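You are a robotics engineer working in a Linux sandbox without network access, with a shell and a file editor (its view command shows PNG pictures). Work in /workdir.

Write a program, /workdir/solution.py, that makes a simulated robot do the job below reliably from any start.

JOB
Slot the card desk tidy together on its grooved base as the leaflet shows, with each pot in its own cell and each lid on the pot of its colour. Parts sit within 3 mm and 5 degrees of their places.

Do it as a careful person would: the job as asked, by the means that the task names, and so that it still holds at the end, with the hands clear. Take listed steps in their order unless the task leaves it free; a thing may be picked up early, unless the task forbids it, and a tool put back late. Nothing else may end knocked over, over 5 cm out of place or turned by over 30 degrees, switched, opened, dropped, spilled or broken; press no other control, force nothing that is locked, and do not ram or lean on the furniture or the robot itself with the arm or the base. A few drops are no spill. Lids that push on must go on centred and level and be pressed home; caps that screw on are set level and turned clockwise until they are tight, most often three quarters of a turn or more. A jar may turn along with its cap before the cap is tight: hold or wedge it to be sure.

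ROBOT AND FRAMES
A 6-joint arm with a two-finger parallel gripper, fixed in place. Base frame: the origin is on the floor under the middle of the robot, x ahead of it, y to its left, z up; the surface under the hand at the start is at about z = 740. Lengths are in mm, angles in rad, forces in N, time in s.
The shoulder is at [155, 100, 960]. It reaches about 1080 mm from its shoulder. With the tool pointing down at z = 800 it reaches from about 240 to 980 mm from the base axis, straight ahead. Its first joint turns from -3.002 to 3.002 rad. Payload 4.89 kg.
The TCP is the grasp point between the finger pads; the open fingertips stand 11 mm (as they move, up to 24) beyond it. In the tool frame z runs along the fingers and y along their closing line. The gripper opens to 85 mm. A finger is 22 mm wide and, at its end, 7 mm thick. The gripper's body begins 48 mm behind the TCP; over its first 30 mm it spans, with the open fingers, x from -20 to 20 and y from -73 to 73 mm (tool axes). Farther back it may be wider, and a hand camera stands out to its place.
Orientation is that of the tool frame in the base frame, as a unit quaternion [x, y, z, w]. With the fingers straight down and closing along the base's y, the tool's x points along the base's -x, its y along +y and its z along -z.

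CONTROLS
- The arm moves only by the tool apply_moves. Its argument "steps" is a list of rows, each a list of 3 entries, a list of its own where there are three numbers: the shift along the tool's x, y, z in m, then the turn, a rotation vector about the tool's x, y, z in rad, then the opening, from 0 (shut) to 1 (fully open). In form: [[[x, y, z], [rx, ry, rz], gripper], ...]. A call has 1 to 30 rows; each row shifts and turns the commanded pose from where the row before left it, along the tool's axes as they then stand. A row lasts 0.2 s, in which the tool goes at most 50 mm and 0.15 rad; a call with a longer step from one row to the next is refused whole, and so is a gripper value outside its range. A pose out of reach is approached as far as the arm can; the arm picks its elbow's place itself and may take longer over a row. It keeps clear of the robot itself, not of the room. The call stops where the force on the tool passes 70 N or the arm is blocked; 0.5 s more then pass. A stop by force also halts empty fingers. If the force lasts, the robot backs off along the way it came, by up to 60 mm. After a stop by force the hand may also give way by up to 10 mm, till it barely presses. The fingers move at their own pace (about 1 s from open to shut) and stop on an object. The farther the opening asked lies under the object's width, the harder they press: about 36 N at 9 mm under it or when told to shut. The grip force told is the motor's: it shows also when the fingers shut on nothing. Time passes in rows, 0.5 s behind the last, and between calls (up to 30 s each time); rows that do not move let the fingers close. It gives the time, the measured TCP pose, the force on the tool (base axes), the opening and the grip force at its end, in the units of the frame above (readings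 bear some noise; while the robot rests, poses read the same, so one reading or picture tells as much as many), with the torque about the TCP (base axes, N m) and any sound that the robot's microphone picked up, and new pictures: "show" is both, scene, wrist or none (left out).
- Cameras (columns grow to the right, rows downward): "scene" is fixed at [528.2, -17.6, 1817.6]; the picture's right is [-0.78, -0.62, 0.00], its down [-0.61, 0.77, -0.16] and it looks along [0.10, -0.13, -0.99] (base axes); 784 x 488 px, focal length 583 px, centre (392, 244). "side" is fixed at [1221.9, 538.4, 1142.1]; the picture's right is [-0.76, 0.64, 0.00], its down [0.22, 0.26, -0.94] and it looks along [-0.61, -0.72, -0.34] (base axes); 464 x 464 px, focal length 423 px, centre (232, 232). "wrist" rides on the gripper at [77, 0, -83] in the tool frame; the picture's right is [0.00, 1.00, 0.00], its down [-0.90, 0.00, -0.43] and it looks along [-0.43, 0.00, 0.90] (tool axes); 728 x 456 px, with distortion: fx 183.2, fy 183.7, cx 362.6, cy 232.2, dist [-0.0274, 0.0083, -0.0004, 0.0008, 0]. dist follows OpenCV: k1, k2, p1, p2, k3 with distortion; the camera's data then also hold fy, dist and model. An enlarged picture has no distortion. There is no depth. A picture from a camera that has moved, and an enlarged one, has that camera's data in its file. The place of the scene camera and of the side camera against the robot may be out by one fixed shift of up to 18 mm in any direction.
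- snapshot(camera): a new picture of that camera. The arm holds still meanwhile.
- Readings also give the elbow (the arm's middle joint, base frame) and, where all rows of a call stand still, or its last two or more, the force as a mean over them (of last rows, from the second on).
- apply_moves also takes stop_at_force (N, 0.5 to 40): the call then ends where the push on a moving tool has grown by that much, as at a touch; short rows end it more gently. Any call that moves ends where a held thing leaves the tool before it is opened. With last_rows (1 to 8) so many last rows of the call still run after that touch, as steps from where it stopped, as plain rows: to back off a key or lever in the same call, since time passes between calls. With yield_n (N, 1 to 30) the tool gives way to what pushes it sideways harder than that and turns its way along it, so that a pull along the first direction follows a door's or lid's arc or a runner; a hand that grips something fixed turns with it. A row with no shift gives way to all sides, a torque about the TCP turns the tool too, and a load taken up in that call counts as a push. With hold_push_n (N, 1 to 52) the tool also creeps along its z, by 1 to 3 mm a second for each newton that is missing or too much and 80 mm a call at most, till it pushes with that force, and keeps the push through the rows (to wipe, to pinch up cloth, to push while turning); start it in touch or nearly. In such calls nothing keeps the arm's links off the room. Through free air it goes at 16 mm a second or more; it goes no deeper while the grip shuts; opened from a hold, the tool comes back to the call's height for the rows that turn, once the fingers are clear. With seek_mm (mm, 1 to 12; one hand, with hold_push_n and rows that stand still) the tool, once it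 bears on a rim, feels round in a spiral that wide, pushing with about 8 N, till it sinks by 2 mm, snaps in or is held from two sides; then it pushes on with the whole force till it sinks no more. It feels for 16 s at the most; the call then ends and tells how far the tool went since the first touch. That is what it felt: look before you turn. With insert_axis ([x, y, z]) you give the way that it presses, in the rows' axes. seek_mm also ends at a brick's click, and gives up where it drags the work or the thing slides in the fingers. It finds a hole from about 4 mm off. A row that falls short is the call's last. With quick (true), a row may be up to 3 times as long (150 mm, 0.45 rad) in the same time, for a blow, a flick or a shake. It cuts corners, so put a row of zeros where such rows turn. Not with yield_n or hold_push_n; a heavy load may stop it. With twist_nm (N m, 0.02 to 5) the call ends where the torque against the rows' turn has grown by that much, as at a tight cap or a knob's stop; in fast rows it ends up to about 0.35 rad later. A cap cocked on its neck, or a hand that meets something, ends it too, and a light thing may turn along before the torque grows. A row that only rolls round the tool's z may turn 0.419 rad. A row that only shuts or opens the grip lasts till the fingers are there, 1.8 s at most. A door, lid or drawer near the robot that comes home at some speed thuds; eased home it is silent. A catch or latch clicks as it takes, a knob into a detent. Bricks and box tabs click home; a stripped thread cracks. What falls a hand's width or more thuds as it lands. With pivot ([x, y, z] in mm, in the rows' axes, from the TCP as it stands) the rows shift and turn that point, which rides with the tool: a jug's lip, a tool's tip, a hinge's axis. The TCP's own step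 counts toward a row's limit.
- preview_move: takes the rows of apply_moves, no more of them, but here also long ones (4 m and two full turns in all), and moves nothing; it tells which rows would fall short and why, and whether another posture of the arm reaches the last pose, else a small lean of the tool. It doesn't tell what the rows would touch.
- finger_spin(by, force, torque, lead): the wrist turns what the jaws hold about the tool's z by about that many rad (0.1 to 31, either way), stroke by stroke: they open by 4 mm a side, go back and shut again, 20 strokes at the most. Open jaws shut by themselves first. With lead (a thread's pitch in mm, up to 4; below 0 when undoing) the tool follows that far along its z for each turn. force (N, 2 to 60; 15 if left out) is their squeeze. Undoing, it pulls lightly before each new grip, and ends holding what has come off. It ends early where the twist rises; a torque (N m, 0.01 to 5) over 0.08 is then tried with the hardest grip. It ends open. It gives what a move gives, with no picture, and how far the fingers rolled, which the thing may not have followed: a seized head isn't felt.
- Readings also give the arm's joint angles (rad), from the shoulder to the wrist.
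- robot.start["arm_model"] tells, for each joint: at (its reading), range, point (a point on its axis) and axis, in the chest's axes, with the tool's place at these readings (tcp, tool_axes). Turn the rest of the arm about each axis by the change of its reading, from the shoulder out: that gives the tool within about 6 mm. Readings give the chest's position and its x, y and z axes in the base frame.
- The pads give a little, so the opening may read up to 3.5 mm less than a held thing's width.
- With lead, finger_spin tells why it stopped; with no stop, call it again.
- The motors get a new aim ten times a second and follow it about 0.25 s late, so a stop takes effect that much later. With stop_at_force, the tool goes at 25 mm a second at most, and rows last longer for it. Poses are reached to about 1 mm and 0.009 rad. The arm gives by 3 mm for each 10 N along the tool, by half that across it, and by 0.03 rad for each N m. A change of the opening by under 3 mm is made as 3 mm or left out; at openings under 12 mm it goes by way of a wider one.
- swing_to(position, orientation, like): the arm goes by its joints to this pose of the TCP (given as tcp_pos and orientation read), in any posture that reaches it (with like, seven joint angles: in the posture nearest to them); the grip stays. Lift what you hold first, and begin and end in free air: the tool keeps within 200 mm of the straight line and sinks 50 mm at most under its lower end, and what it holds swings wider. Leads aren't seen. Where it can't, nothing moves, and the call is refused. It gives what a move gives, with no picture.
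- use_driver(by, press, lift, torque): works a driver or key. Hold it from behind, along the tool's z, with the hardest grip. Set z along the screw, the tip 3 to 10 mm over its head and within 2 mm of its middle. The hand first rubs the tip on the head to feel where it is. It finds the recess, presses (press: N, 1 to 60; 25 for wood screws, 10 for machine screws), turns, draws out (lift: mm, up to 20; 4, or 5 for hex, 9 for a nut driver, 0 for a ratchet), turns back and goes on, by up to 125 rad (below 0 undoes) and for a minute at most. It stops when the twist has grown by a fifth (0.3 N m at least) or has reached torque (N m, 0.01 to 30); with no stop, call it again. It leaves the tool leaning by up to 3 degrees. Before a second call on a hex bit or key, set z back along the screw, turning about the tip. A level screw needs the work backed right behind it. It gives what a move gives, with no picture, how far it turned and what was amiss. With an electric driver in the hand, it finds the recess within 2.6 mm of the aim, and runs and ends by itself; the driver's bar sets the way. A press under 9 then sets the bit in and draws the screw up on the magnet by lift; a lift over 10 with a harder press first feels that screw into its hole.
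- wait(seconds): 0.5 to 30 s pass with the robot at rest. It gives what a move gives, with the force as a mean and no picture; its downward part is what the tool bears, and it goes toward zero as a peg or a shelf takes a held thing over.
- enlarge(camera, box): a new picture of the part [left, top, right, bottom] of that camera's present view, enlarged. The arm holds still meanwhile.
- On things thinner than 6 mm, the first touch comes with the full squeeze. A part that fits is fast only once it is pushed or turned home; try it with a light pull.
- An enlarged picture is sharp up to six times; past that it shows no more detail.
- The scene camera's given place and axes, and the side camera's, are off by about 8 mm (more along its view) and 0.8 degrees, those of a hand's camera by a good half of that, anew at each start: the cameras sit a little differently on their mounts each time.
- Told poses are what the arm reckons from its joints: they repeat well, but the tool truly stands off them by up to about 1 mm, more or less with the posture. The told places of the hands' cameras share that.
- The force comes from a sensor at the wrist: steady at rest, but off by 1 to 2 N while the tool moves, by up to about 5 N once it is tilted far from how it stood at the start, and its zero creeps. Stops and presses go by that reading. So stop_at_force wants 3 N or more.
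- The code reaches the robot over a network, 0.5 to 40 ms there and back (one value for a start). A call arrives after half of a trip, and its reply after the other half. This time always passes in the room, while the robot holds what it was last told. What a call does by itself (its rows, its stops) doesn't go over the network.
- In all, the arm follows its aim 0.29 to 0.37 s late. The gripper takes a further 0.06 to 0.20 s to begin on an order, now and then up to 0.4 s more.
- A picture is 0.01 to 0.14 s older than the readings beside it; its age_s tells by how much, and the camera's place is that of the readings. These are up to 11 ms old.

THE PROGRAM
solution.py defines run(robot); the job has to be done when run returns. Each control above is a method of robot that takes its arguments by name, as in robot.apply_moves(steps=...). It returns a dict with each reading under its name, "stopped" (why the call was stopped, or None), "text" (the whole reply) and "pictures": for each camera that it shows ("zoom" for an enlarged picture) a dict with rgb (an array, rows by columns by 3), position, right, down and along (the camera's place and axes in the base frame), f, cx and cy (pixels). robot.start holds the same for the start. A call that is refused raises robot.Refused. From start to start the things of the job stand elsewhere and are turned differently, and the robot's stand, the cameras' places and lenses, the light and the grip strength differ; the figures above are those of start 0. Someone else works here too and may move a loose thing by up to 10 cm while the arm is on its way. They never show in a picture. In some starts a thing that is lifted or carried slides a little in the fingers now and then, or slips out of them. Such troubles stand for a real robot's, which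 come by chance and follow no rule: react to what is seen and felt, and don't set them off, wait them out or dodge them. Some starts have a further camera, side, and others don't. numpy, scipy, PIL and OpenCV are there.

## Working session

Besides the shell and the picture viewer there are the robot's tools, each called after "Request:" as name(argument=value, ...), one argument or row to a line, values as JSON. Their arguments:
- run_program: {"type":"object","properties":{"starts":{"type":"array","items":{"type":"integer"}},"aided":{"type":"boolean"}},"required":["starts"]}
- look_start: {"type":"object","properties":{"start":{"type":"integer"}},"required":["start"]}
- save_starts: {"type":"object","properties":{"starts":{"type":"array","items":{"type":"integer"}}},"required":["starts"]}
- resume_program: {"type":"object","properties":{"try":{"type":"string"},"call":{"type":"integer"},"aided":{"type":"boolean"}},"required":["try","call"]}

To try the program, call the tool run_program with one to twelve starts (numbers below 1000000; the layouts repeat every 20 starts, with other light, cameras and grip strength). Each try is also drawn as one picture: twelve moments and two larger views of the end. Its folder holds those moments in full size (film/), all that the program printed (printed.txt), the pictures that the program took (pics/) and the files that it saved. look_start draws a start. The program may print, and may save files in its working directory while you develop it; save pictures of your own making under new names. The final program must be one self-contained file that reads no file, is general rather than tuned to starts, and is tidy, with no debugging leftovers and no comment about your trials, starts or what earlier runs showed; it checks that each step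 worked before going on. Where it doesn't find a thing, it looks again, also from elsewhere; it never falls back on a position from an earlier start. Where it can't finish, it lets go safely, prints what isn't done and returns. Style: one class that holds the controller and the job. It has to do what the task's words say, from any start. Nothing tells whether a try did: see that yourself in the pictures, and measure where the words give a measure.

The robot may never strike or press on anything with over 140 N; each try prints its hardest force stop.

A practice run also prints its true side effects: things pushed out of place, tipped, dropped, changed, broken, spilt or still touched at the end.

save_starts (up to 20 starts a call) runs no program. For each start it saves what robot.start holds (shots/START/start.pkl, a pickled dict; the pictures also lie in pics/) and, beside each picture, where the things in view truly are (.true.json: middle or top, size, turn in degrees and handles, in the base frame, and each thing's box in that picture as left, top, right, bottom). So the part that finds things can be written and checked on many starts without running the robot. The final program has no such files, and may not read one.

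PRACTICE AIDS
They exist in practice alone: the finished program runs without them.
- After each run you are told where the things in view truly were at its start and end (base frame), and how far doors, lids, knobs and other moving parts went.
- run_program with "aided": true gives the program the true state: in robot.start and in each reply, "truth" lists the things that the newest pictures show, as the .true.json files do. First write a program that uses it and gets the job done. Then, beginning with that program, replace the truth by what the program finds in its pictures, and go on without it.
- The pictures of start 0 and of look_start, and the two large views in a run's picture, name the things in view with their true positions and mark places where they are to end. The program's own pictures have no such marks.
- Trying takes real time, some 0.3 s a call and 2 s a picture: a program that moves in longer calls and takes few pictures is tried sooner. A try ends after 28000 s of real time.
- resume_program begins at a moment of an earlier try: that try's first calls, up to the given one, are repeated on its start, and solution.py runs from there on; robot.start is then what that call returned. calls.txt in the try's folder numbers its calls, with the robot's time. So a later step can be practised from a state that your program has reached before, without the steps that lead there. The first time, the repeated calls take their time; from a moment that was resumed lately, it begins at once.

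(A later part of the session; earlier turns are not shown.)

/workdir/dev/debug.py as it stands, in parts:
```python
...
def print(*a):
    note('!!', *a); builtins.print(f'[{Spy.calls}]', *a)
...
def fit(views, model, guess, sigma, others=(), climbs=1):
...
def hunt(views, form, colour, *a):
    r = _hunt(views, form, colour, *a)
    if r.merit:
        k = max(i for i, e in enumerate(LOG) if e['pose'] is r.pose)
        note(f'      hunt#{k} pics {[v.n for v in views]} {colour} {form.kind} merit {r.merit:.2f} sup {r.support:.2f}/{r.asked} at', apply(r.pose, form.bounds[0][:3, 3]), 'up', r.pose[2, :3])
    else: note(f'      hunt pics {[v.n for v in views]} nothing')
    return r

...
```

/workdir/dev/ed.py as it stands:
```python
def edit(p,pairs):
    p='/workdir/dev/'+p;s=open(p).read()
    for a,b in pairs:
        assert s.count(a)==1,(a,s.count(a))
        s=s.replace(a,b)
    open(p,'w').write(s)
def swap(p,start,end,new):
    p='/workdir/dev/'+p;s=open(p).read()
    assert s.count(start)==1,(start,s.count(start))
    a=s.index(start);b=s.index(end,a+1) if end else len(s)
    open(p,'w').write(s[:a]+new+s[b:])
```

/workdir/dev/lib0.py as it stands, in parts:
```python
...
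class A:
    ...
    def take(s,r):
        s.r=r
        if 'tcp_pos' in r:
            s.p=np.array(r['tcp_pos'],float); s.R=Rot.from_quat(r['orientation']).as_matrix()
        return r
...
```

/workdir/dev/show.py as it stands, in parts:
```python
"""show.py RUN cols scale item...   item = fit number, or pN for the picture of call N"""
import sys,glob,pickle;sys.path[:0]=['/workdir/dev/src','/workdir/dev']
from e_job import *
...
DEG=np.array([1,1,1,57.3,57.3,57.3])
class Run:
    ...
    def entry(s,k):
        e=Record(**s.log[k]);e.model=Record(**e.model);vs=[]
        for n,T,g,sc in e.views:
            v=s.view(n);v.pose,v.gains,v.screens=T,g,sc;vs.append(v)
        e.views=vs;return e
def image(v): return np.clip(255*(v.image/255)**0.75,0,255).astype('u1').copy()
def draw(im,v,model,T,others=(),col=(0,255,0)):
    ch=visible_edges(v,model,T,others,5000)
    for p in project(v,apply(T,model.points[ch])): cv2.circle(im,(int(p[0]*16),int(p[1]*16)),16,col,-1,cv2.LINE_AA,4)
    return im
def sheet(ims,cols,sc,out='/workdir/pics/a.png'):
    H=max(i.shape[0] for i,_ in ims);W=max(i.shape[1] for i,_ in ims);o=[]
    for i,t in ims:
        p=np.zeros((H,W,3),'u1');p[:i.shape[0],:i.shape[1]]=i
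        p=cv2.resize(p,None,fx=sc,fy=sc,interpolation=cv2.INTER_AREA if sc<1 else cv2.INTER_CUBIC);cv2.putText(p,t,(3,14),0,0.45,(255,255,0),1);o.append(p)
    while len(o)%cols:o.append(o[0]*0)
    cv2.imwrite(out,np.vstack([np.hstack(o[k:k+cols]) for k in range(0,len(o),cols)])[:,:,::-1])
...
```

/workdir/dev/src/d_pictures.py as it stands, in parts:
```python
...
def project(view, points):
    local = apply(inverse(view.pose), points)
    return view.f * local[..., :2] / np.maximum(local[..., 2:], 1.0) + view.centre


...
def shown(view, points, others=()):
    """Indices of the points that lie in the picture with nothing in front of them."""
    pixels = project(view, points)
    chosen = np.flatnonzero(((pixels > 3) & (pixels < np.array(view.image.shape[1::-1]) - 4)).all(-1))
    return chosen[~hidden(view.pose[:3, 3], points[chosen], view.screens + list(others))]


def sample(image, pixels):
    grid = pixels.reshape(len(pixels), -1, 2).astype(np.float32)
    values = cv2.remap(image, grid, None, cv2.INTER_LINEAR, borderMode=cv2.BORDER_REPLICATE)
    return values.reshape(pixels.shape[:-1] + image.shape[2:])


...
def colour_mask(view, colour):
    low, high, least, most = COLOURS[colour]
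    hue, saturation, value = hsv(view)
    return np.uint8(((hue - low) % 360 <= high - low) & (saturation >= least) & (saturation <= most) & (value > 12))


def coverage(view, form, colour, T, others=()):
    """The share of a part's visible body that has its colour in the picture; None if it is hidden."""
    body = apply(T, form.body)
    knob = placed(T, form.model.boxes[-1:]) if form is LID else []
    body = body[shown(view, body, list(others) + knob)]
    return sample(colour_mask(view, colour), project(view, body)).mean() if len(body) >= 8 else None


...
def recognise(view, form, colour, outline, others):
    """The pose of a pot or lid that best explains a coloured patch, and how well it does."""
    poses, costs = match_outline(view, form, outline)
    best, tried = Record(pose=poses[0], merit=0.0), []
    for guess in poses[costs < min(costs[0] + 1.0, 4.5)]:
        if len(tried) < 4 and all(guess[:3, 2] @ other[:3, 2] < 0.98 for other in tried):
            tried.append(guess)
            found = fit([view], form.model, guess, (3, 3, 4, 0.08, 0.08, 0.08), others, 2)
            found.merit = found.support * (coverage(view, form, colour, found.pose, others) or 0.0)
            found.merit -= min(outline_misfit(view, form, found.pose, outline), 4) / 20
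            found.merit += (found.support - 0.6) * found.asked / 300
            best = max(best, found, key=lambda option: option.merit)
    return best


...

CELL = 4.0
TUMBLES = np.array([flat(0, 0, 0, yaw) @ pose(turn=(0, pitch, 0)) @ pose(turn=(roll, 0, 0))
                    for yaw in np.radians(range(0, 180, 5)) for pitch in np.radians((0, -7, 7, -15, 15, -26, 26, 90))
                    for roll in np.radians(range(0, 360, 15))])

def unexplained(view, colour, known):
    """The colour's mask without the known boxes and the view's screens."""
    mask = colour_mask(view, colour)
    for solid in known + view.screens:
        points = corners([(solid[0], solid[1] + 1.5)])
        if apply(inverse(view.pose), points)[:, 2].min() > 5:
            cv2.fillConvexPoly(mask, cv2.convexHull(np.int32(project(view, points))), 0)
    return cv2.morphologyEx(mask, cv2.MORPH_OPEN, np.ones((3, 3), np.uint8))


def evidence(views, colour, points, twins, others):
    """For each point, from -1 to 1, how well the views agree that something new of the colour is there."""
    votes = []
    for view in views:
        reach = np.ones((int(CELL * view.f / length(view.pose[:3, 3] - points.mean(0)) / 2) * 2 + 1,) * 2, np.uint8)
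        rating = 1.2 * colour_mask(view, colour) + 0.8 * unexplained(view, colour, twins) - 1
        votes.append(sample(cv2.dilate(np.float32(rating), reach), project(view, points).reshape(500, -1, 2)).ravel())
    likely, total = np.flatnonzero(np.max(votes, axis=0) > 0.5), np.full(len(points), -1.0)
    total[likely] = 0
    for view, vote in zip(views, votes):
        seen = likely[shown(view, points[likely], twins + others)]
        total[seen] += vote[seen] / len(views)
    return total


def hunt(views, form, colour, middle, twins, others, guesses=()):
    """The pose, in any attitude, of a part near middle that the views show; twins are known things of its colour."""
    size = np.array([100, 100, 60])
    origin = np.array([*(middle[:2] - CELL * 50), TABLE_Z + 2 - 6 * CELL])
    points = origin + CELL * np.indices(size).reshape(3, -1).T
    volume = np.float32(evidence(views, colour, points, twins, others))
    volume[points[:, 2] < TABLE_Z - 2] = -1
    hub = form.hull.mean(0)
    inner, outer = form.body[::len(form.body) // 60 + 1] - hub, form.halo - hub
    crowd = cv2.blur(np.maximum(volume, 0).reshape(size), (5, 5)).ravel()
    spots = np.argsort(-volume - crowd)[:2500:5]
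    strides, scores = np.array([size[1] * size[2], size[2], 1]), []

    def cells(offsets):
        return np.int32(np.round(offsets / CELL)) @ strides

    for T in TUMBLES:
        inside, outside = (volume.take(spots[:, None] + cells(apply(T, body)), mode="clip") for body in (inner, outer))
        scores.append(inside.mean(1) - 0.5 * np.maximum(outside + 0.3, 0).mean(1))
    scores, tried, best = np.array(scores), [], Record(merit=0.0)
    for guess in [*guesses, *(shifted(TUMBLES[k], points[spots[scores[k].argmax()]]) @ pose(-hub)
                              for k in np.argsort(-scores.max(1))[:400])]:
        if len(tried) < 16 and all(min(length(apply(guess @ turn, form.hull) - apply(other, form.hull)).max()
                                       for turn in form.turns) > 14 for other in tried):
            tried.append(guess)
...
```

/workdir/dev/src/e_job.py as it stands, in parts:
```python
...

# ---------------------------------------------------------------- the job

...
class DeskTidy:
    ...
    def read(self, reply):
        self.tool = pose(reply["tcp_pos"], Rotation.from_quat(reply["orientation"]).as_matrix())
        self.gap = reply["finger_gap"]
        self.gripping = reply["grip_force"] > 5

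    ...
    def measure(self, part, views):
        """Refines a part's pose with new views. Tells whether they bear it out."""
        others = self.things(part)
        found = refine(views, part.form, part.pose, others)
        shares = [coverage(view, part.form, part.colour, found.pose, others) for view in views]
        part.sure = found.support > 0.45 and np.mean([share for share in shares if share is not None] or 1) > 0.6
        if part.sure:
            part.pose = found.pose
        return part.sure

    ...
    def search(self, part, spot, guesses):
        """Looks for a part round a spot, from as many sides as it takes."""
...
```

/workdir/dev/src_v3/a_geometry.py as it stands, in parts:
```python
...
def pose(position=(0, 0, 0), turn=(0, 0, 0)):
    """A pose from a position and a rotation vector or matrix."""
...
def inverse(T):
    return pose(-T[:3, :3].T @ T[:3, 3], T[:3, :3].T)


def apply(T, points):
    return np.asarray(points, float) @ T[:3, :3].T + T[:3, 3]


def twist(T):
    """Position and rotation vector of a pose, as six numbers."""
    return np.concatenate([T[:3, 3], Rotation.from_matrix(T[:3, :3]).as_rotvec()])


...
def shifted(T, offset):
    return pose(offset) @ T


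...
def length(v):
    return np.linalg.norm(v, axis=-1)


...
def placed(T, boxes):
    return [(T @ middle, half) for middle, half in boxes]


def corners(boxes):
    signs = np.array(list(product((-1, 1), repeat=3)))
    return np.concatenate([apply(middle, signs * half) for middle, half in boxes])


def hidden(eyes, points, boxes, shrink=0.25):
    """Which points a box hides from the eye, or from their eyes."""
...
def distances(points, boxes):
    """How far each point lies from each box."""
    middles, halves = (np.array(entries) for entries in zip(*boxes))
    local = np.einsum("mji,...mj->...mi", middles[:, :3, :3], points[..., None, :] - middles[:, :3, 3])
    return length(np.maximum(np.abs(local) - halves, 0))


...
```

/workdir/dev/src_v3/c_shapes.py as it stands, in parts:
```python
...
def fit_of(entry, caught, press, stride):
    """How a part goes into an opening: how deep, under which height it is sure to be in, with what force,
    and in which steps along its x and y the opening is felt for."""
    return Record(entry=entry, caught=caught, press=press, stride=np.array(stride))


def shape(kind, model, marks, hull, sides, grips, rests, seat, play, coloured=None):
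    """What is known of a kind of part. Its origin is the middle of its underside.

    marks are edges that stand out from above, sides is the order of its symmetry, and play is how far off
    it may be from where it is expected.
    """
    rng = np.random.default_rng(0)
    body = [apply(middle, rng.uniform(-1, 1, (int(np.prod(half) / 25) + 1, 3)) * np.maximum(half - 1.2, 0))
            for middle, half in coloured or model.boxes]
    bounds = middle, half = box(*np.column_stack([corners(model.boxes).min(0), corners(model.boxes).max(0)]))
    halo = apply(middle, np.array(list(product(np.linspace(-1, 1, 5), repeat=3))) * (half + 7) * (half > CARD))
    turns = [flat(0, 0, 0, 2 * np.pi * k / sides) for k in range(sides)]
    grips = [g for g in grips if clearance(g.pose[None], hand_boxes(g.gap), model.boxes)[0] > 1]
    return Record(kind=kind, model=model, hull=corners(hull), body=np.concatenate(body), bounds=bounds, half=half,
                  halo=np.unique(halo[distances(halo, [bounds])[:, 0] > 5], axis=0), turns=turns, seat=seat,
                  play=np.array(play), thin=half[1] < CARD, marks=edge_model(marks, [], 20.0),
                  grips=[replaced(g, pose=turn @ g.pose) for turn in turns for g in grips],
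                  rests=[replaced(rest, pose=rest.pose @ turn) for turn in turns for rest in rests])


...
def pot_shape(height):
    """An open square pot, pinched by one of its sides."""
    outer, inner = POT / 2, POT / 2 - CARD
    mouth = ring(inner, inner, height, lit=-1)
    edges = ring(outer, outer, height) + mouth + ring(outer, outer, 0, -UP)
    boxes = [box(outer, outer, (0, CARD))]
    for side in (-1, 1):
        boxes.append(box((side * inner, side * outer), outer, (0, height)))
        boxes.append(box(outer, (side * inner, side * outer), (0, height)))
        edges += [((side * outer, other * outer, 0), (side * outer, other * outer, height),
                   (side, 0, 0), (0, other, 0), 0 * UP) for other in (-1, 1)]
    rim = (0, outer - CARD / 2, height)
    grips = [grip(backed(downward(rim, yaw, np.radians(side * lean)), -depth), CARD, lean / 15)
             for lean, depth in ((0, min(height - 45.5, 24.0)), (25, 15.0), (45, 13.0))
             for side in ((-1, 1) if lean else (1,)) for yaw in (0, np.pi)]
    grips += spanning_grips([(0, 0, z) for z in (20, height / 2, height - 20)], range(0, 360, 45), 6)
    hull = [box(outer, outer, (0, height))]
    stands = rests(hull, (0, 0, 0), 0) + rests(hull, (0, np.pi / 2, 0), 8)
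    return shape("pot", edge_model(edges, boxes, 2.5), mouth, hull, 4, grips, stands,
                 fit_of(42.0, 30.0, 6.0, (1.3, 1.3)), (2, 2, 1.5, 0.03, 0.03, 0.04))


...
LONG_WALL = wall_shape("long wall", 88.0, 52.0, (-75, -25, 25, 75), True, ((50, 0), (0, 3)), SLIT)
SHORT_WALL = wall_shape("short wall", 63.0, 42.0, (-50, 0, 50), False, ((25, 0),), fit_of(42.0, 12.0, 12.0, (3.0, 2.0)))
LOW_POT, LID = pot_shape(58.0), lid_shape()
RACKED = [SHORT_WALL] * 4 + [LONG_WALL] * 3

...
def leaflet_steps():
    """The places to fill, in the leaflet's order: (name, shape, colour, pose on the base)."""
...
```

View /workdir/pics/a.png

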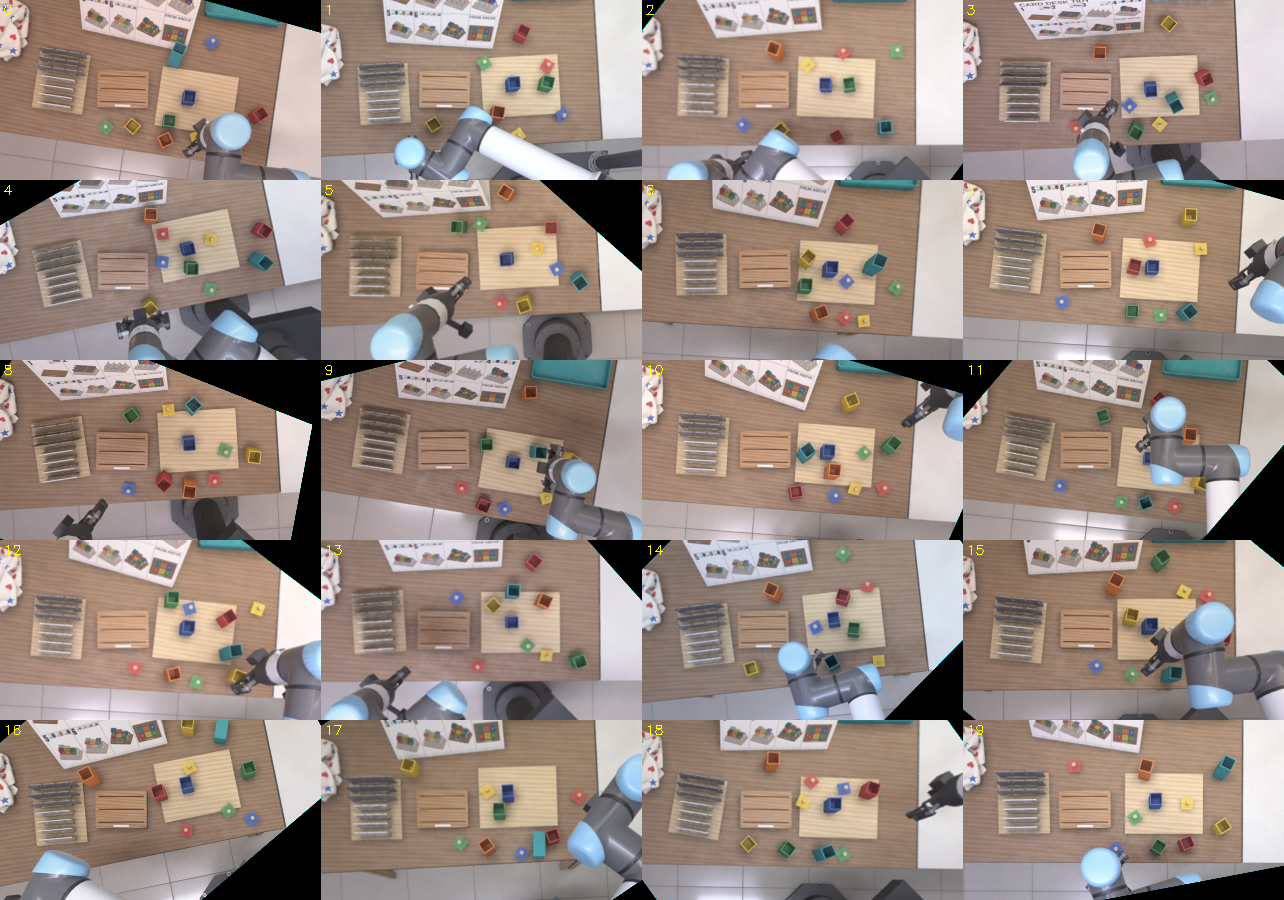

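```bash
cd /workdir; cp -r dev/src dev/src_v4; cat dev/ed.py; cat > /tmp/p1.py <<'EOF'
import sys; sys.path.insert(0,'/workdir/dev')
from ed import *
edit('src/c_shapes.py',[("fit_of(42.0, 12.0, 12.0, (3.0, 2.0))","fit_of(42.0, 36.5, 6.0, (3.0, 2.0))"),
 ("fit_of(42.0, 30.0, 6.0, (1.3, 1.3))","fit_of(42.0, 35.0, 6.0, (1.3, 1.3))")])
swap('src/d_pictures.py','def coverage(','# ------','''def coverage(views, form, colour, T, others):
    """The share of a part's visible body that has its colour, less that of a lid's bare knob; 1 if it is hidden."""
    own, shares = placed(T, form.model.boxes) * (form is LID), []
    for view in views:
        mask = colour_mask(view, colour)
        body, knob = (project(view, points[shown(view, points, others + screens)]) for points, screens in
                      ((apply(T, form.body), own[-1:]), (apply(T, KNOB), own[:-1])))
        if len(body) >= 8:
            shares.append(sample(mask, body).mean() - (sample(mask, knob).mean() if own and len(knob) else 0))
    return np.mean(shares or 1)


''')
edit('src/c_shapes.py',[("RACKED = [","KNOB = np.array(list(product((-2, 2), (-2, 2), (19, 22))))\nRACKED = [")])
edit('src/d_pictures.py',[
("found.support * (coverage(view, form, colour, found.pose, others) or 0.0)","found.support * coverage([view], form, colour, found.pose, others)"),
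("    likely, total = np.flatnonzero(np.max(votes, axis=0) > 0.5), np.full(len(points), -1.0)\n",
 "    likely = np.flatnonzero((np.max(votes, axis=0) > 0.5) | (np.min(votes, axis=0) > 0))\n    total = np.full(len(points), -1.0)\n")])
s=open('/workdir/dev/src/d_pictures.py').read()
i=s.index("    for T in TUMBLES:")
s=s[:i]+'''    def sunk(T):
        return TABLE_Z - corners(placed(T, form.model.boxes))[:, 2].min()

    def rate(guess):
        found = fit(views, form.model, guess, (3, 3, 3, 0.12, 0.06, 0.06), twins + others, 2)
        body = apply(found.pose, inner + hub)
        sound = (found.asked > 40 and sunk(found.pose) < 4 and np.median(distances(body, twins + others).min(1)) > 0.7
                 and coverage(views, form, colour, found.pose, twins + others) > 0.4)
        found.merit = sound * found.support * (0.7 + 0.3 * volume.take(cells(body - origin), mode="clip").mean())
        return found

    for T in TUMBLES:
        inside, outside = (volume.take(spots[:, None] + cells(apply(T, body)), mode="clip") for body in (inner, outer))
        scores.append(inside.mean(1) - 0.5 * np.maximum(outside + 0.3, 0).mean(1))
    scores, tried = np.array(scores), []
    for guess in [*guesses, *(shifted(TUMBLES[k], points[spots[scores[k].argmax()]]) @ pose(-hub)
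                              for k in np.argsort(-scores.max(1))[:400])]:
        if len(tried) < 16 and all(min(length(apply(guess @ turn, form.hull) - apply(other, form.hull)).max()
                                       for turn in form.turns) > 14 for other in tried):
            tried.append(guess)
    ranked = sorted(map(rate, tried), key=lambda found: (-found.merit, -found.support))
    overturned = [rate(found.pose @ pose(hub, (np.pi, 0, 0)) @ pose(-hub)) for found in ranked[:3]]
    return max(ranked + overturned, key=lambda found: found.merit)
'''
open('/workdir/dev/src/d_pictures.py','w').write(s)
edit('src/e_job.py',[
("""        shares = [coverage(view, part.form, part.colour, found.pose, others) for view in views]
        part.sure = found.support > 0.45 and np.mean([share for share in shares if share is not None] or 1) > 0.6
""","""        part.sure = found.support > 0.45 and coverage(views, part.form, part.colour, found.pose, others) > 0.6
""")])
EOF
python3 /tmp/p1.py; sed -i 's/if caller not in (.recognise., .hunt.)/if caller not in ("recognise", "hunt", "rate")/' dev/debug.py
cat > dev/t_hunt2.py <<'EOF'
# re-run all logged hunts of some runs with the present code
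import sys,re,time;sys.path.insert(0,'/workdir/dev')
from show import *
FORMS={n:(f,c,p) for n,f,c,p in leaflet_steps()}
def hunts(R):
    for l in open(R.dir+'/log.txt'):
        m=re.search(r'hunt#(\d+) pics .* (\w+) (lid|pot|long wall|short wall) merit (\S+) sup (\S+) at (\[.*?\]) up (\[.*?\])',l)
        if m: yield m
def is_twin(b,colour,kind):
    h=np.sort(b[1])
    if colour=='grey': return abs(h[0]-1.5)<.01 and not (abs(h[1]-22.5)<.01 or abs(h[2]-22.5)<.01)
    return False
for name in sys.argv[2:]:
    R=Run(name)
    for m in list(hunts(R))[:int(sys.argv[1])]:
        k,colour,kind=int(m[1]),m[2],m[3];e=R.entry(k)
        form,_,place=FORMS[{'long wall':'back long wall','short wall':'short wall 1'}.get(kind,f'{colour} {kind}')]
        if colour=='grey': tw=[b for b in e.others if is_twin(b,colour,kind)]
        else:
            n=(5 if kind=='lid' else 3*(colour in('green','yellow','red','blue')));tw=e.others[:n]
            if n and abs(np.sort(tw[0][1])[2]-22.5)>.01: tw=[]
        ot=[b for b in e.others if not any(b is t for t in tw)]
        mid=apply(e.pose,form.bounds[0][:3,3]);t=time.time()
        f=hunt(e.views,form,colour,mid,tw,ot,[R.d['base']@place])
        print(name,k,colour,kind,'was',m[4],m[5],m[6],'| now %.2f %.2f cov %.2f'%(f.merit,f.support,coverage(e.views,form,colour,f.pose,e.others)),(apply(f.pose,form.bounds[0][:3,3])-mid).round(),f.pose[2,:3].round(1),e.pose[2,:3].round(1),'%.0fs'%(time.time()-t),flush=True)
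EOF
cd dev; (python3 t_hunt2.py 5 22_13 22_12 22_14 22_20 > /tmp/h1.txt 2>&1 & python3 t_hunt2.py 6 22_18 22_11 21_9 21_37 16_6 > /tmp/h2.txt 2>&1; wait); cat /tmp/h1.txt /tmp/h2.txt | sed 's/  */ /g' | cut -c1-170
```

```text
def edit(p,pairs):
    p='/workdir/dev/'+p;s=open(p).read()
    for a,b in pairs:
        assert s.count(a)==1,(a,s.count(a))
        s=s.replace(a,b)
    open(p,'w').write(s)
def swap(p,start,end,new):
    p='/workdir/dev/'+p;s=open(p).read()
    assert s.count(start)==1,(start,s.count(start))
    a=s.index(start);b=s.index(end,a+1) if end else len(s)
    open(p,'w').write(s[:a]+new+s[b:])
22_13 177 green lid was 0.36 0.90/532 [ 576.32 -111.15 823.52] | now 0.62 0.90 cov 0.94 [-0. -0. 0.] [-0. -0. 1.] [-0. -0. 1.] 13s
22_13 194 green lid was 0.36 0.46/634 [ 901.51 -184.59 805.8 ] | now 0.35 0.48 cov 0.53 [ 1. -2. -28.] [ 0.5 -0.9 -0.2] [ 0.4 -0.9 0. ] 11s
22_13 211 green lid was 0.36 0.56/549 [ 700.16 -412.76 786.56] | now 0.37 0.57 cov 0.44 [ 2. -1. -6.] [ 0. 1. -0.2] [-0. 1. -0.] 11s
22_13 228 green lid was 0.36 0.89/598 [ 576.17 -111.16 823.19] | now 0.55 0.89 cov 0.93 [-0. 0. 0.] [ 0. -0. 1.] [ 0. -0. 1.] 9s
22_13 253 green lid was 0.40 0.57/125 [ 914.08 -183.37 807.88] | now 0.48 0.71 cov 1.00 [ 15. -8. -13.] [-0.4 0.9 -0.1] [-0.3 -0.9 0.4] 8s
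22_12 96 grey short wall was 0.94 0.95/539 [961.98 60.29 770.68] | now 0.94 0.94 cov 1.00 [-0. 0. 0.] [-0. -0. 1.] [ 0. -0. 1.] 12s
22_12 137 orange pot was 0.98 0.98/897 [ 524.47 -132.03 779.4 ] | now 0.98 0.98 cov 0.99 [0. 0. 0.] [ 0. -0. 1.] [ 0. -0. 1.] 12s
22_12 239 red lid was 0.34 0.85/526 [801.99 -67.06 823.49] | now 0.59 0.88 cov 0.89 [-0. -0. -0.] [-0. 0. 1.] [ 0. -0. 1.] 8s
22_12 269 red lid was 0.38 0.44/607 [1243.78 49.61 748.67] | now 0.34 0.43 cov 0.43 [ -4. -11. 18.] [-0.3 0.5 0.8] [ 0.3 -0.4 -0.9] 11s
22_12 275 red lid was 0.31 0.39/444 [1221.31 44.52 764.33] | now 0.27 0.33 cov 0.53 [ 18. -3. -13.] [ 0.1 -0.6 -0.8] [-0.1 -0.7 -0.7] 10s
22_14 181 green lid was 0.35 0.85/558 [ 751.84 -186.32 822.93] | now 0.56 0.87 cov 0.93 [-0. 0. -0.] [-0. 0. 1.] [0. 0. 1.] 10s
22_14 200 green lid was 0.34 0.49/415 [ 860.26 -465.12 781.61] | now 0.27 0.41 cov 0.40 [-16. -4. 3.] [ 0.4 -0.9 -0.1] [-0.1 1. -0.2] 11s
22_14 216 green lid was 0.32 0.80/538 [ 751.8 -186.29 823.1 ] | now 0.51 0.81 cov 0.97 [0. 0. 0.] [0. 0. 1.] [0. 0. 1.] 9s
22_14 235 green lid was 0.34 0.83/550 [ 751.65 -186.28 822.83] | now 0.57 0.83 cov 0.93 [-0. -0. 0.] [0. 0. 1.] [0. 0. 1.] 11s
22_14 254 green lid was 0.35 0.88/569 [ 751.84 -186.29 822.91] | now 0.57 0.88 cov 0.94 [0. 0. 0.] [-0. 0. 1.] [-0. 0. 1.] 11s
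22_20 180 green lid was 0.66 0.70/654 [650.59 -24.56 743.06] | now 0.32 0.81 cov 1.00 [ 92. -120. 81.] [ 0.1 -0. 1. ] [ 0. 0. -1.] 11s
22_20 188 green lid was 0.65 0.69/654 [650.91 -24.43 743.24] | now 0.30 0.31 cov 0.89 [ 1. -5. 18.] [-0.1 -1. -0.3] [ 0. 0. -1.] 9s
22_20 221 green lid was 0.83 0.89/563 [651.19 -24.38 753.16] | now 0.83 0.89 cov 0.94 [-0. -0. 0.] [0. 0. 1.] [0. 0. 1.] 11s
22_18 50 grey long wall was 0.85 0.87/1308 [913.82 123.47 778.45] | now 0.87 0.89 cov 1.00 [-0. 0. 0.] [ 0. -0.7 0.7] [ 0. -0.7 0.7] 23s
22_18 111 grey short wall was 0.95 0.95/839 [937.1 101.53 763.81] | now 0.95 0.95 cov 1.00 [ 0. -0. 0.] [-0. -1. 0.] [-0. -1. 0.] 20s
22_18 130 grey short wall was 0.91 0.93/770 [844.21 224.21 812.12] | now 0.91 0.93 cov 0.98 [-0. 0. 0.] [-1. 0. -0.] [-1. 0. -0.] 29s
22_18 167 grey short wall was 0.88 0.94/567 [723.88 -19.28 781.81] | now 0.50 0.52 cov 1.00 [-50. -31. -22.] [0. 1. 0.] [-0. -0. 1.] 16s
22_18 204 grey short wall was 0.86 0.92/551 [692.72 -57.43 781.98] | now 0.56 0.58 cov 1.00 [-26. 13. -22.] [0. 1. 0.] [ 0. -0. 1.] 13s
22_18 267 orange pot was 0.93 0.95/426 [727.08 -54.78 798.29] | now 0.93 0.95 cov 0.96 [0. 0. 0.] [ 0. -0.1 -1. ] [ 0. -0.1 -1. ] 14s
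22_11 104 blue pot was 0.96 0.96/907 [ 596.98 -201.08 778.24] | now 0.96 0.96 cov 1.00 [ 0. -0. 0.] [ 0. -0. 1.] [0. 0. 1.] 14s
21_9 104 grey short wall was 0.83 0.94/653 [ 735.36 -462.1 770.17] | now 0.83 0.94 cov 0.68 [0. 1. 0.] [0. 0. 1.] [-0. -0. 1.] 16s
21_9 205 yellow lid was 0.89 0.92/583 [ 150.36 -432.1 761.88] | now 0.90 0.93 cov 0.97 [-0. 0. 0.] [-0. 0. 1.] [0. 0. 1.] 11s
21_37 68 teal pot was 0.94 0.95/682 [ 344.94 -320.09 762.79] | now 0.95 0.96 cov 0.97 [ 0. -0. -0.] [-0. 1. 0.] [-1. -0. 0.] 13s
21_37 197 teal pot was 0.94 0.94/819 [904.73 12.04 784.89] | now 0.95 0.95 cov 1.00 [ 0. -0. -0.] [0. 1. 0.] [0. 1. 0.] 14s
21_37 232 teal pot was 0.94 0.94/949 [880.8 37.72 784.83] | now 0.93 0.93 cov 1.00 [ 0. -0. 0.] [-1. 0. 0.] [ 0. 1. -0.] 11s
21_37 257 teal pot was 0.90 0.90/861 [903.89 12.32 784.77] | now 0.90 0.90 cov 1.00 [0. 0. 0.] [ 0. -1. -0.] [ 0. -1. -0.] 9s
16_6 59 grey long wall was 0.89 0.92/942 [ 821.15 -152.65 778.83] | now 0.89 0.92 cov 0.94 [ 0. -0. 0.] [ 0.1 -0. 1. ] [0.1 0. 1. ] 9s
16_6 87 grey long wall was 0.89 0.89/1119 [1017.1 0.78 763.81] | now 0.89 0.89 cov 1.00 [-0. -0. -0.] [-0. -1. 0.] [-0. -1. -0.] 9s
16_6 108 grey long wall was 0.90 0.90/1109 [1009.13 -7.83 763.77] | now 0.90 0.90 cov 1.00 [0. 0. 0.] [-0. -1. -0.] [-0. -1. -0.] 9s
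16_6 126 grey long wall was 0.25 0.30/660 [1181.43 155.8 751.26] | now 0.21 0.26 cov 0.82 [ 50. -17. -0.] [ 0. -1. 0.3] [-0. -0.8 0.6] 6s
16_6 145 grey long wall was 0.67 0.74/636 [1046.07 -42.35 836.51] | now 0.40 0.46 cov 0.65 [-79. 40. -71.] [-0. -0.1 -1. ] [-1. -0.1 0. ] 9s
16_6 164 grey long wall was 0.92 0.96/908 [750.15 -82.2 779. ] | now 0.93 0.96 cov 0.94 [-0. 0. -0.] [ 0.1 -0. 1. ] [ 0.1 -0. 1. ] 8s
```

```bash
cd /workdir; cat > /tmp/p2.py <<'EOF'
import sys; sys.path.insert(0,'/workdir/dev')
from ed import *
edit('src/d_pictures.py',[
('''def coverage(views, form, colour, T, others):
    """The share of a part's visible body that has its colour, less that of a lid's bare knob; 1 if it is hidden."""''',
'''def coverage(views, form, colour, T, others, if_hidden=0.0):
    """The share of a part's visible body that has its colour, less that of a lid's knob, which is bare wood."""'''),
("np.mean(shares or 1)","np.mean(shares or if_hidden)")])
edit('src/e_job.py',[("found.pose, others) > 0.6","found.pose, others, 1.0) > 0.6")])
swap('src/d_pictures.py','def hunt(',None,'''def tumbled(form, points, volume):
    """Poses in any attitude, unlike each other, at which a part fills what the volume of evidence shows."""
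    inner, outer = form.body[::len(form.body) // 60 + 1] - form.hub, form.halo - form.hub
    crowd = cv2.blur(np.maximum(volume, 0).reshape(GRID), (5, 5)).ravel()
    spots, scores, poses = np.argsort(-volume - crowd)[:2500:5], [], []
    for T in TUMBLES:
        inside, outside = (volume.take(spots[:, None] + cells(apply(T, body)), mode="clip") for body in (inner, outer))
        scores.append(inside.mean(1) - 0.5 * np.maximum(outside + 0.3, 0).mean(1))
    for k in np.argsort(-np.max(scores, axis=1))[:400]:
        T = shifted(TUMBLES[k], points[spots[scores[k].argmax()]]) @ pose(-form.hub)
        if len(poses) < 16 and all(min(length(apply(T @ turn, form.hull) - apply(other, form.hull)).max()
                                       for turn in form.turns) > 14 for other in poses):
            poses.append(T)
    return poses


def hunt(views, form, colour, middle, twins, others, guesses=()):
    """The pose of a part near middle that the views show; twins are known things of its colour."""
    origin = np.array([*(middle[:2] - CELL * GRID[:2] / 2), TABLE_Z + 2 - 6 * CELL])
    points = origin + CELL * np.indices(GRID).reshape(3, -1).T
    volume = np.float32(evidence(views, colour, points, twins, others))
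    volume[points[:, 2] < TABLE_Z - 2] = -1

    def rate(guess, expected=False):
        found = fit(views, form.model, guess, (3, 3, 3, 0.12, 0.06, 0.06), twins + others, 2)
        body = apply(found.pose, form.body)
        share = coverage(views, form, colour, found.pose, twins + others)
        possible = (corners(placed(found.pose, form.model.boxes))[:, 2].min() > TABLE_Z - 4
                    and np.median(distances(body, twins + others).min(1)) > 0.7)
        news = max(volume.take(cells(body - origin), mode="clip").mean(), 0.6 * share if expected else -1)
        found.merit = found.support * (0.7 + 0.3 * news) * (possible and share > 0.5 and found.asked > 40)
        return found

    options = sorted(map(rate, tumbled(form, points, volume)), key=lambda found: found.score)
    options += [rate(found.pose @ pose(form.hub, (np.pi, 0, 0)) @ pose(-form.hub)) for found in options[-3:]]
    return max(options + [rate(guess, True) for guess in guesses], key=lambda found: found.merit)
''')
edit('src/d_pictures.py',[("CELL = 4.0\n","CELL, GRID = 4.0, np.array([100, 100, 60])\n"),
('''def unexplained(''','''def cells(offsets):
    """Steps in the flattened grid of cells."""
    return np.int32(np.round(offsets / CELL)) @ np.array([GRID[1] * GRID[2], GRID[2], 1])


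def unexplained('''),
("    likely = np.flatnonzero((np.max(votes, axis=0) > 0.5) | (np.min(votes, axis=0) > 0))\n    total = np.full(len(points), -1.0)\n",
"    likely = np.flatnonzero((np.max(votes, axis=0) > 0.5) | (np.min(votes, axis=0) > 0) & (colour in PAINTS))\n    total = np.full(len(points), -1.0)\n")])
edit('src/c_shapes.py',[
("""    return Record(kind=kind, model=model, hull=corners(hull), body=np.concatenate(body), bounds=bounds, half=half,
""","""    hub = (coloured or [bounds])[0][0][:3, 3]
    return Record(kind=kind, model=model, hull=corners(hull), body=np.concatenate(body), bounds=bounds, half=half,
"""),("thin=half[1] < CARD, marks","thin=half[1] < CARD, hub=hub, marks")])
EOF
python3 /tmp/p2.py; python3 - <<'EOF'
import sys; sys.path.insert(0,'/workdir/dev')
from ed import *
edit('t_hunt2.py',[("        f=hunt(e.views,form,colour,mid,tw,ot,[R.d['base']@place])",
"        place=min((p for f_,c,p in FORMS.values() if f_.kind==kind and c==colour),key=lambda p:length(apply(R.d['base']@p,form.hub)-mid))\n        f=hunt(e.views,form,colour,mid,tw,ot,[R.d['base']@place])"),
("    for m in list(hunts(R))[:int(sys.argv[1])]:","    for m in list(hunts(R))[:int(sys.argv[1])]:\n        if len(sys.argv[1])>1 and m[1] not in sys.argv[1]: continue")])
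EOF
cd dev; (python3 t_hunt2.py 5 22_13 22_14 22_20 22_12 > /tmp/h1.txt 2>&1 & python3 t_hunt2.py 6 22_18 16_6 21_9 > /tmp/h2.txt 2>&1; wait); cat /tmp/h1.txt /tmp/h2.txt | sed 's/  */ /g; s/\[[^]]*\] |/|/' | cut -c1-130
```

```text
22_13 177 green lid was 0.36 0.90/532 | now 0.78 0.90 cov 0.94 [-0. -0. 0.] [-0. -0. 1.] [-0. -0. 1.] 8s
22_13 194 green lid was 0.36 0.46/634 | now 0.35 0.49 cov 0.52 [-10. -7. -15.] [ 0.3 -0.9 0.1] [ 0.4 -0.9 0. ] 10s
22_13 211 green lid was 0.36 0.56/549 | now 0.00 0.31 cov 0.39 [-18. -10. -1.] [ 0.4 -0.9 -0.3] [-0. 1. -0.] 9s
22_13 228 green lid was 0.36 0.89/598 | now 0.77 0.89 cov 0.93 [-0. 0. 0.] [ 0. -0. 1.] [ 0. -0. 1.] 7s
22_13 253 green lid was 0.40 0.57/125 | now 0.73 0.83 cov 1.00 [-337. 72. 17.] [ 0. -0. 1.] [-0.3 -0.9 0.4] 6s
22_14 181 green lid was 0.35 0.85/558 | now 0.75 0.87 cov 0.93 [-0. 0. -0.] [-0. 0. 1.] [0. 0. 1.] 9s
22_14 200 green lid was 0.34 0.49/415 | now 0.33 0.49 cov 0.52 [ 1. -2. -3.] [-0.1 1. -0. ] [-0.1 1. -0.2] 8s
22_14 216 green lid was 0.32 0.80/538 | now 0.71 0.81 cov 0.97 [0. 0. 0.] [0. 0. 1.] [0. 0. 1.] 8s
22_14 235 green lid was 0.34 0.83/550 | now 0.72 0.83 cov 0.93 [-0. -0. 0.] [0. 0. 1.] [0. 0. 1.] 9s
22_14 254 green lid was 0.35 0.88/569 | now 0.76 0.88 cov 0.94 [0. 0. 0.] [-0. 0. 1.] [-0. 0. 1.] 10s
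22_20 180 green lid was 0.66 0.70/654 | now 0.27 0.29 cov 0.57 [-19. -2. 23.] [ 0. -0.9 0.3] [ 0. 0. -1.] 11s
22_20 188 green lid was 0.65 0.69/654 | now 0.30 0.30 cov 0.50 [-18. -5. 25.] [ 0.2 -0.9 0.4] [ 0. 0. -1.] 9s
22_20 221 green lid was 0.83 0.89/563 | now 0.84 0.89 cov 0.93 [-0. -0. 0.] [0. 0. 1.] [0. 0. 1.] 10s
22_12 96 grey short wall was 0.94 0.95/539 | now 0.94 0.94 cov 1.00 [-0. 0. 0.] [-0. -0. 1.] [ 0. -0. 1.] 12s
22_12 137 orange pot was 0.98 0.98/897 | now 0.98 0.98 cov 0.99 [0. 0. 0.] [ 0. -0. 1.] [ 0. -0. 1.] 14s
22_12 239 red lid was 0.34 0.85/526 | now 0.76 0.88 cov 0.89 [-0. -0. -0.] [-0. 0. 1.] [ 0. -0. 1.] 9s
22_12 269 red lid was 0.38 0.44/607 | now 0.32 0.39 cov 0.53 [-10. -13. 11.] [ 0.2 -0.6 -0.8] [ 0.3 -0.4 -0.9] 11s
22_12 275 red lid was 0.31 0.39/444 | now 0.31 0.40 cov 0.51 [35. -9. -5.] [-0.5 0.1 0.9] [-0.1 -0.7 -0.7] 9s
22_18 50 grey long wall was 0.85 0.87/1308 | now 0.86 0.88 cov 1.00 [-0. 0. 0.] [ 0. -0.7 0.7] [ 0. -0.7 0.7] 15s
22_18 111 grey short wall was 0.95 0.95/839 | now 0.95 0.95 cov 1.00 [ 0. 0. -0.] [-0. -1. 0.] [-0. -1. 0.] 15s
22_18 130 grey short wall was 0.91 0.93/770 | now 0.91 0.93 cov 0.98 [-0. 0. 0.] [-1. 0. -0.] [-1. 0. -0.] 23s
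22_18 167 grey short wall was 0.88 0.94/567 | now 0.89 0.95 cov 1.00 [-0. -0. -0.] [-0. -0. 1.] [-0. -0. 1.] 13s
22_18 204 grey short wall was 0.86 0.92/551 | now 0.86 0.92 cov 1.00 [-0. 0. 0.] [-0. 0. 1.] [ 0. -0. 1.] 11s
22_18 267 orange pot was 0.93 0.95/426 | now 0.92 0.95 cov 0.96 [0. 0. 0.] [ 0. -0.1 -1. ] [ 0. -0.1 -1. ] 9s
16_6 59 grey long wall was 0.89 0.92/942 | now 0.90 0.92 cov 0.94 [ 0. -0. 0.] [ 0.1 -0. 1. ] [0.1 0. 1. ] 23s
16_6 87 grey long wall was 0.89 0.89/1119 | now 0.89 0.89 cov 1.00 [-0. -0. -0.] [ 0. -1. -0.] [-0. -1. -0.] 23s
16_6 108 grey long wall was 0.90 0.90/1109 | now 0.90 0.90 cov 1.00 [-0. -0. 0.] [-0. -1. -0.] [-0. -1. -0.] 22s
16_6 126 grey long wall was 0.25 0.30/660 | now 0.20 0.25 cov 0.80 [ 51. -18. 1.] [ 0. 0.9 -0.3] [-0. -0.8 0.6] 16s
16_6 145 grey long wall was 0.67 0.74/636 | now 0.42 0.47 cov 0.95 [ -1. 1. -10.] [-1. -0.1 0. ] [-1. -0.1 0. ] 11s
16_6 164 grey long wall was 0.92 0.96/908 | now 0.93 0.96 cov 0.94 [-0. 0. -0.] [ 0.1 -0. 1. ] [ 0.1 -0. 1. ] 9s
21_9 104 grey short wall was 0.83 0.94/653 | now 0.84 0.94 cov 0.68 [0. 1. 0.] [0. 0. 1.] [-0. -0. 1.] 8s
21_9 205 yellow lid was 0.89 0.92/583 | now 0.88 0.92 cov 0.97 [-0. -0. 0.] [-0. 0. 1.] [0. 0. 1.] 6s
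```

```bash
cd /workdir/dev; cat > /tmp/t.py <<'EOF'
import sys;sys.path.insert(0,'/workdir/dev')
from show import *
import d_pictures as D
R=Run('22_20');e=R.entry(180);T=R.entry(221).pose
tw,ot=e.others[:5],e.others[5:]
f=fit(e.views,LID.model,T,(3,3,3,.12,.06,.06),e.others,2);print(f.support,f.asked,twist(inverse(T)@f.pose)*DEG,coverage(e.views,LID,'green',f.pose,e.others),[coverage([v],LID,'green',f.pose,e.others) for v in e.views])
_f=D.fit
def spy(views,model,guess,*a):
    r=_f(views,model,guess,*a);print((apply(guess,LID.hub)-apply(T,LID.hub)).round(),guess[2,:3].round(1),'->',(apply(r.pose,LID.hub)-apply(T,LID.hub)).round(),r.pose[2,:3].round(1),'%.2f %d %.0f'%(r.support,r.asked,r.score));return r
D.fit=spy
D.hunt(e.views,LID,'green',apply(T,LID.hub),tw,ot)
sheet([(draw(image(v),v,LID.model,T,e.others),str(v.n)) for v in e.views],2,0.7)
EOF
python3 /tmp/t.py
```

```text
0.9141373 579 [-0.19  0.56  0.21 -0.07  0.17 -0.88] 0.8994200244200244 [np.float64(0.8888888888888888), np.float64(0.9230769230769231), np.float64(0.8928571428571429), np.float64(0.8928571428571429)]
[-12.  -4.   6.] [ 0.1 -0.9  0.5] -> [-7. -1. 11.] [ 0.  -0.7  0.7] 0.39 649 -170
[-12.  -4.  10.] [ 0.3 -0.9  0.2] -> [-9. -4. 10.] [ 0.3 -1.   0.1] 0.24 575 -218
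[ 4. 12. 10.] [ 0.3 -0.9 -0.2] -> [ 4. 10. 16.] [ 0.4 -0.9 -0.3] 0.31 527 -154
[16.  0. 10.] [ 0.4 -0.9 -0.2] -> [12. -1. 11.] [ 0.4 -0.9 -0.2] 0.27 643 -212
[16.  0. 10.] [-0.1 -1.  -0.3] -> [11.  1. 15.] [-0.  -1.  -0.2] 0.33 610 -166
[12.  4.  6.] [0.3 0.8 0.5] -> [13. -0.  5.] [0.3 0.9 0.4] 0.23 641 -243
[-4. 12.  6.] [ 0.  -0.9  0.5] -> [0. 8. 7.] [-0.1 -0.7  0.7] 0.31 627 -184
[-12.  -4.  10.] [-0.1 -1.   0.3] -> [-13.   1.  14.] [-0.1 -0.9  0.3] 0.26 597 -238
[-12.   0.  14.] [-0.1 -1.  -0. ] -> [-9. -0. 17.] [-0.2 -1.   0.1] 0.23 621 -243
[12. -4. 10.] [ 0.1 -0.9 -0.5] -> [10. -4. 10.] [ 0.2 -0.9 -0.4] 0.34 522 -141
[-12.  -4.  10.] [ 0.4 -0.8  0.4] -> [-5. -4. 11.] [ 0.4 -0.7  0.5] 0.26 606 -217
[ 0. 16. 14.] [-0.1 -1.   0.3] -> [ 6. 12. 19.] [-0.2 -0.9  0.4] 0.26 534 -202
[  4. -12.  14.] [ 0.1 -1.   0.3] -> [ 4. -9. 15.] [ 0.2 -0.9  0.5] 0.24 573 -214
[12. -4. 10.] [-1.  0. -0.] -> [16. -2.  8.] [-1.   0.1  0. ] 0.21 629 -258
[ 0. -8. -2.] [-0.3  0.   1. ] -> [-1. -3.  1.] [-0.2 -0.   1. ] 0.31 589 -143
[-12.   4.  10.] [ 0.  -1.   0.3] -> [-9.  0. 11.] [-0.  -1.   0.3] 0.23 539 -216
[ 4. 10. 16.] [0.4 0.9 0.3] -> [ 3. 11. 17.] [0.4 0.8 0.4] 0.27 539 -204
[-1. -3.  1.] [-0.2  0.  -1. ] -> [-4. -1.  2.] [-0.2  0.2 -1. ] 0.18 657 -282
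[10. -4. 10.] [0.2 0.9 0.4] -> [10. -3.  8.] [0.2 0.9 0.5] 0.30 603 -192
```

View /workdir/pics/a.png

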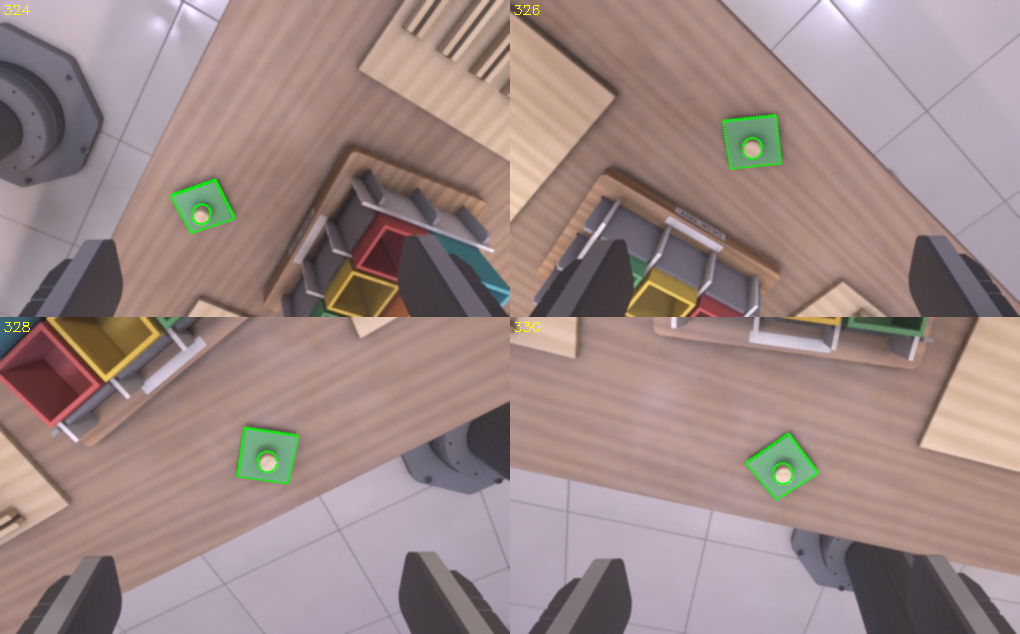

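```bash
cd /workdir; cat > /tmp/p3.py <<'EOF'
import sys; sys.path.insert(0,'/workdir/dev')
from ed import *
swap('src/d_pictures.py','    for k in np.argsort(-np.max(scores','def hunt(','''    order = np.argsort(-np.max(scores, axis=1))
    stances = np.digitize(np.abs(TUMBLES[order, 2, 1 if form.thin else 2]), (0.35, 0.9))
    for stance in range(3):
        for k in order[stances == stance][:300]:
            T = shifted(TUMBLES[k], points[spots[scores[k].argmax()]]) @ pose(-form.hub)
            if len(poses) < 7 * (stance + 1) and all(
                    min(length(apply(T @ turn, form.hull) - apply(other, form.hull)).max() for turn in form.turns) > 14
                    for other in poses):
                poses.append(T)
    return poses


''')
EOF
python3 /tmp/p3.py; cd dev; (python3 t_hunt2.py 3 22_20 22_12 22_13 21_37 > /tmp/h1.txt 2>&1 & python3 t_hunt2.py 6 16_6 21_9 22_18 > /tmp/h2.txt 2>&1; wait); cat /tmp/h1.txt /tmp/h2.txt | sed 's/  */ /g; s/\[[^]]*\] |/|/' | cut -c1-130
```

```text
22_20 180 green lid was 0.66 0.70/654 | now 0.87 0.91 cov 0.90 [ 0. -0. 10.] [0. 0. 1.] [ 0. 0. -1.] 11s
22_20 188 green lid was 0.65 0.69/654 | now 0.89 0.94 cov 0.96 [-0. -0. 10.] [0. 0. 1.] [ 0. 0. -1.] 10s
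22_20 221 green lid was 0.83 0.89/563 | now 0.84 0.89 cov 0.93 [-0. -0. 0.] [0. 0. 1.] [0. 0. 1.] 13s
22_12 96 grey short wall was 0.94 0.95/539 | now 0.94 0.94 cov 1.00 [-0. 0. 0.] [-0. -0. 1.] [ 0. -0. 1.] 13s
22_12 137 orange pot was 0.98 0.98/897 | now 0.98 0.98 cov 0.99 [-0. 0. 0.] [ 0. -0. 1.] [ 0. -0. 1.] 13s
22_12 239 red lid was 0.34 0.85/526 | now 0.76 0.88 cov 0.89 [-0. -0. -0.] [-0. 0. 1.] [ 0. -0. 1.] 10s
22_13 177 green lid was 0.36 0.90/532 | now 0.78 0.90 cov 0.94 [-0. -0. 0.] [-0. -0. 1.] [-0. -0. 1.] 10s
22_13 194 green lid was 0.36 0.46/634 | now 0.30 0.40 cov 0.51 [ 5. -12. -33.] [-0.4 0.9 0.1] [ 0.4 -0.9 0. ] 10s
22_13 211 green lid was 0.36 0.56/549 | now 0.00 0.34 cov 0.33 [ -9. 0. -12.] [-0.4 0.6 -0.7] [-0. 1. -0.] 11s
21_37 68 teal pot was 0.94 0.95/682 | now 0.94 0.96 cov 0.97 [ 0. -0. -0.] [-0. 1. 0.] [-1. -0. 0.] 15s
21_37 197 teal pot was 0.94 0.94/819 | now 0.95 0.95 cov 1.00 [ 0. -0. -0.] [0. 1. 0.] [0. 1. 0.] 16s
21_37 232 teal pot was 0.94 0.94/949 | now 0.93 0.93 cov 1.00 [ 0. -0. 0.] [-1. 0. 0.] [ 0. 1. -0.] 16s
16_6 59 grey long wall was 0.89 0.92/942 | now 0.90 0.92 cov 0.94 [-0. 0. 0.] [0.1 0. 1. ] [0.1 0. 1. ] 22s
16_6 87 grey long wall was 0.89 0.89/1119 | now 0.88 0.88 cov 1.00 [-0. -0. -0.] [-0. -1. 0.] [-0. -1. -0.] 20s
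16_6 108 grey long wall was 0.90 0.90/1109 | now 0.90 0.90 cov 1.00 [-0. -0. 0.] [-0. -1. -0.] [-0. -1. -0.] 26s
16_6 126 grey long wall was 0.25 0.30/660 | now 0.27 0.33 cov 0.81 [42. -3. -3.] [ 0. -1. -0.1] [-0. -0.8 0.6] 20s
16_6 145 grey long wall was 0.67 0.74/636 | now 0.39 0.46 cov 0.65 [-79. 40. -71.] [-0. -0.1 -1. ] [-1. -0.1 0. ] 22s
16_6 164 grey long wall was 0.92 0.96/908 | now 0.93 0.96 cov 0.94 [-0. 0. -0.] [ 0.1 -0. 1. ] [ 0.1 -0. 1. ] 15s
21_9 104 grey short wall was 0.83 0.94/653 | now 0.83 0.93 cov 0.66 [ 0. 0. -0.] [0. 0. 1.] [-0. -0. 1.] 16s
21_9 205 yellow lid was 0.89 0.92/583 | now 0.89 0.92 cov 0.97 [ 0. -0. -0.] [0. 0. 1.] [0. 0. 1.] 10s
22_18 50 grey long wall was 0.85 0.87/1308 | now 0.86 0.88 cov 1.00 [-0. 0. 0.] [ 0. -0.7 0.7] [ 0. -0.7 0.7] 11s
22_18 111 grey short wall was 0.95 0.95/839 | now 0.95 0.95 cov 1.00 [ 0. -0. -0.] [-0. -1. 0.] [-0. -1. 0.] 9s
22_18 130 grey short wall was 0.91 0.93/770 | now 0.91 0.93 cov 0.98 [-0. 0. 0.] [-1. 0. -0.] [-1. 0. -0.] 11s
22_18 167 grey short wall was 0.88 0.94/567 | now 0.89 0.95 cov 1.00 [-0. -0. -0.] [-0. -0. 1.] [-0. -0. 1.] 8s
22_18 204 grey short wall was 0.86 0.92/551 | now 0.86 0.92 cov 1.00 [-0. 0. 0.] [-0. 0. 1.] [ 0. -0. 1.] 8s
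22_18 267 orange pot was 0.93 0.95/426 | now 0.92 0.95 cov 0.96 [0. 0. 0.] [ 0.1 0. -1. ] [ 0. -0.1 -1. ] 7s
```

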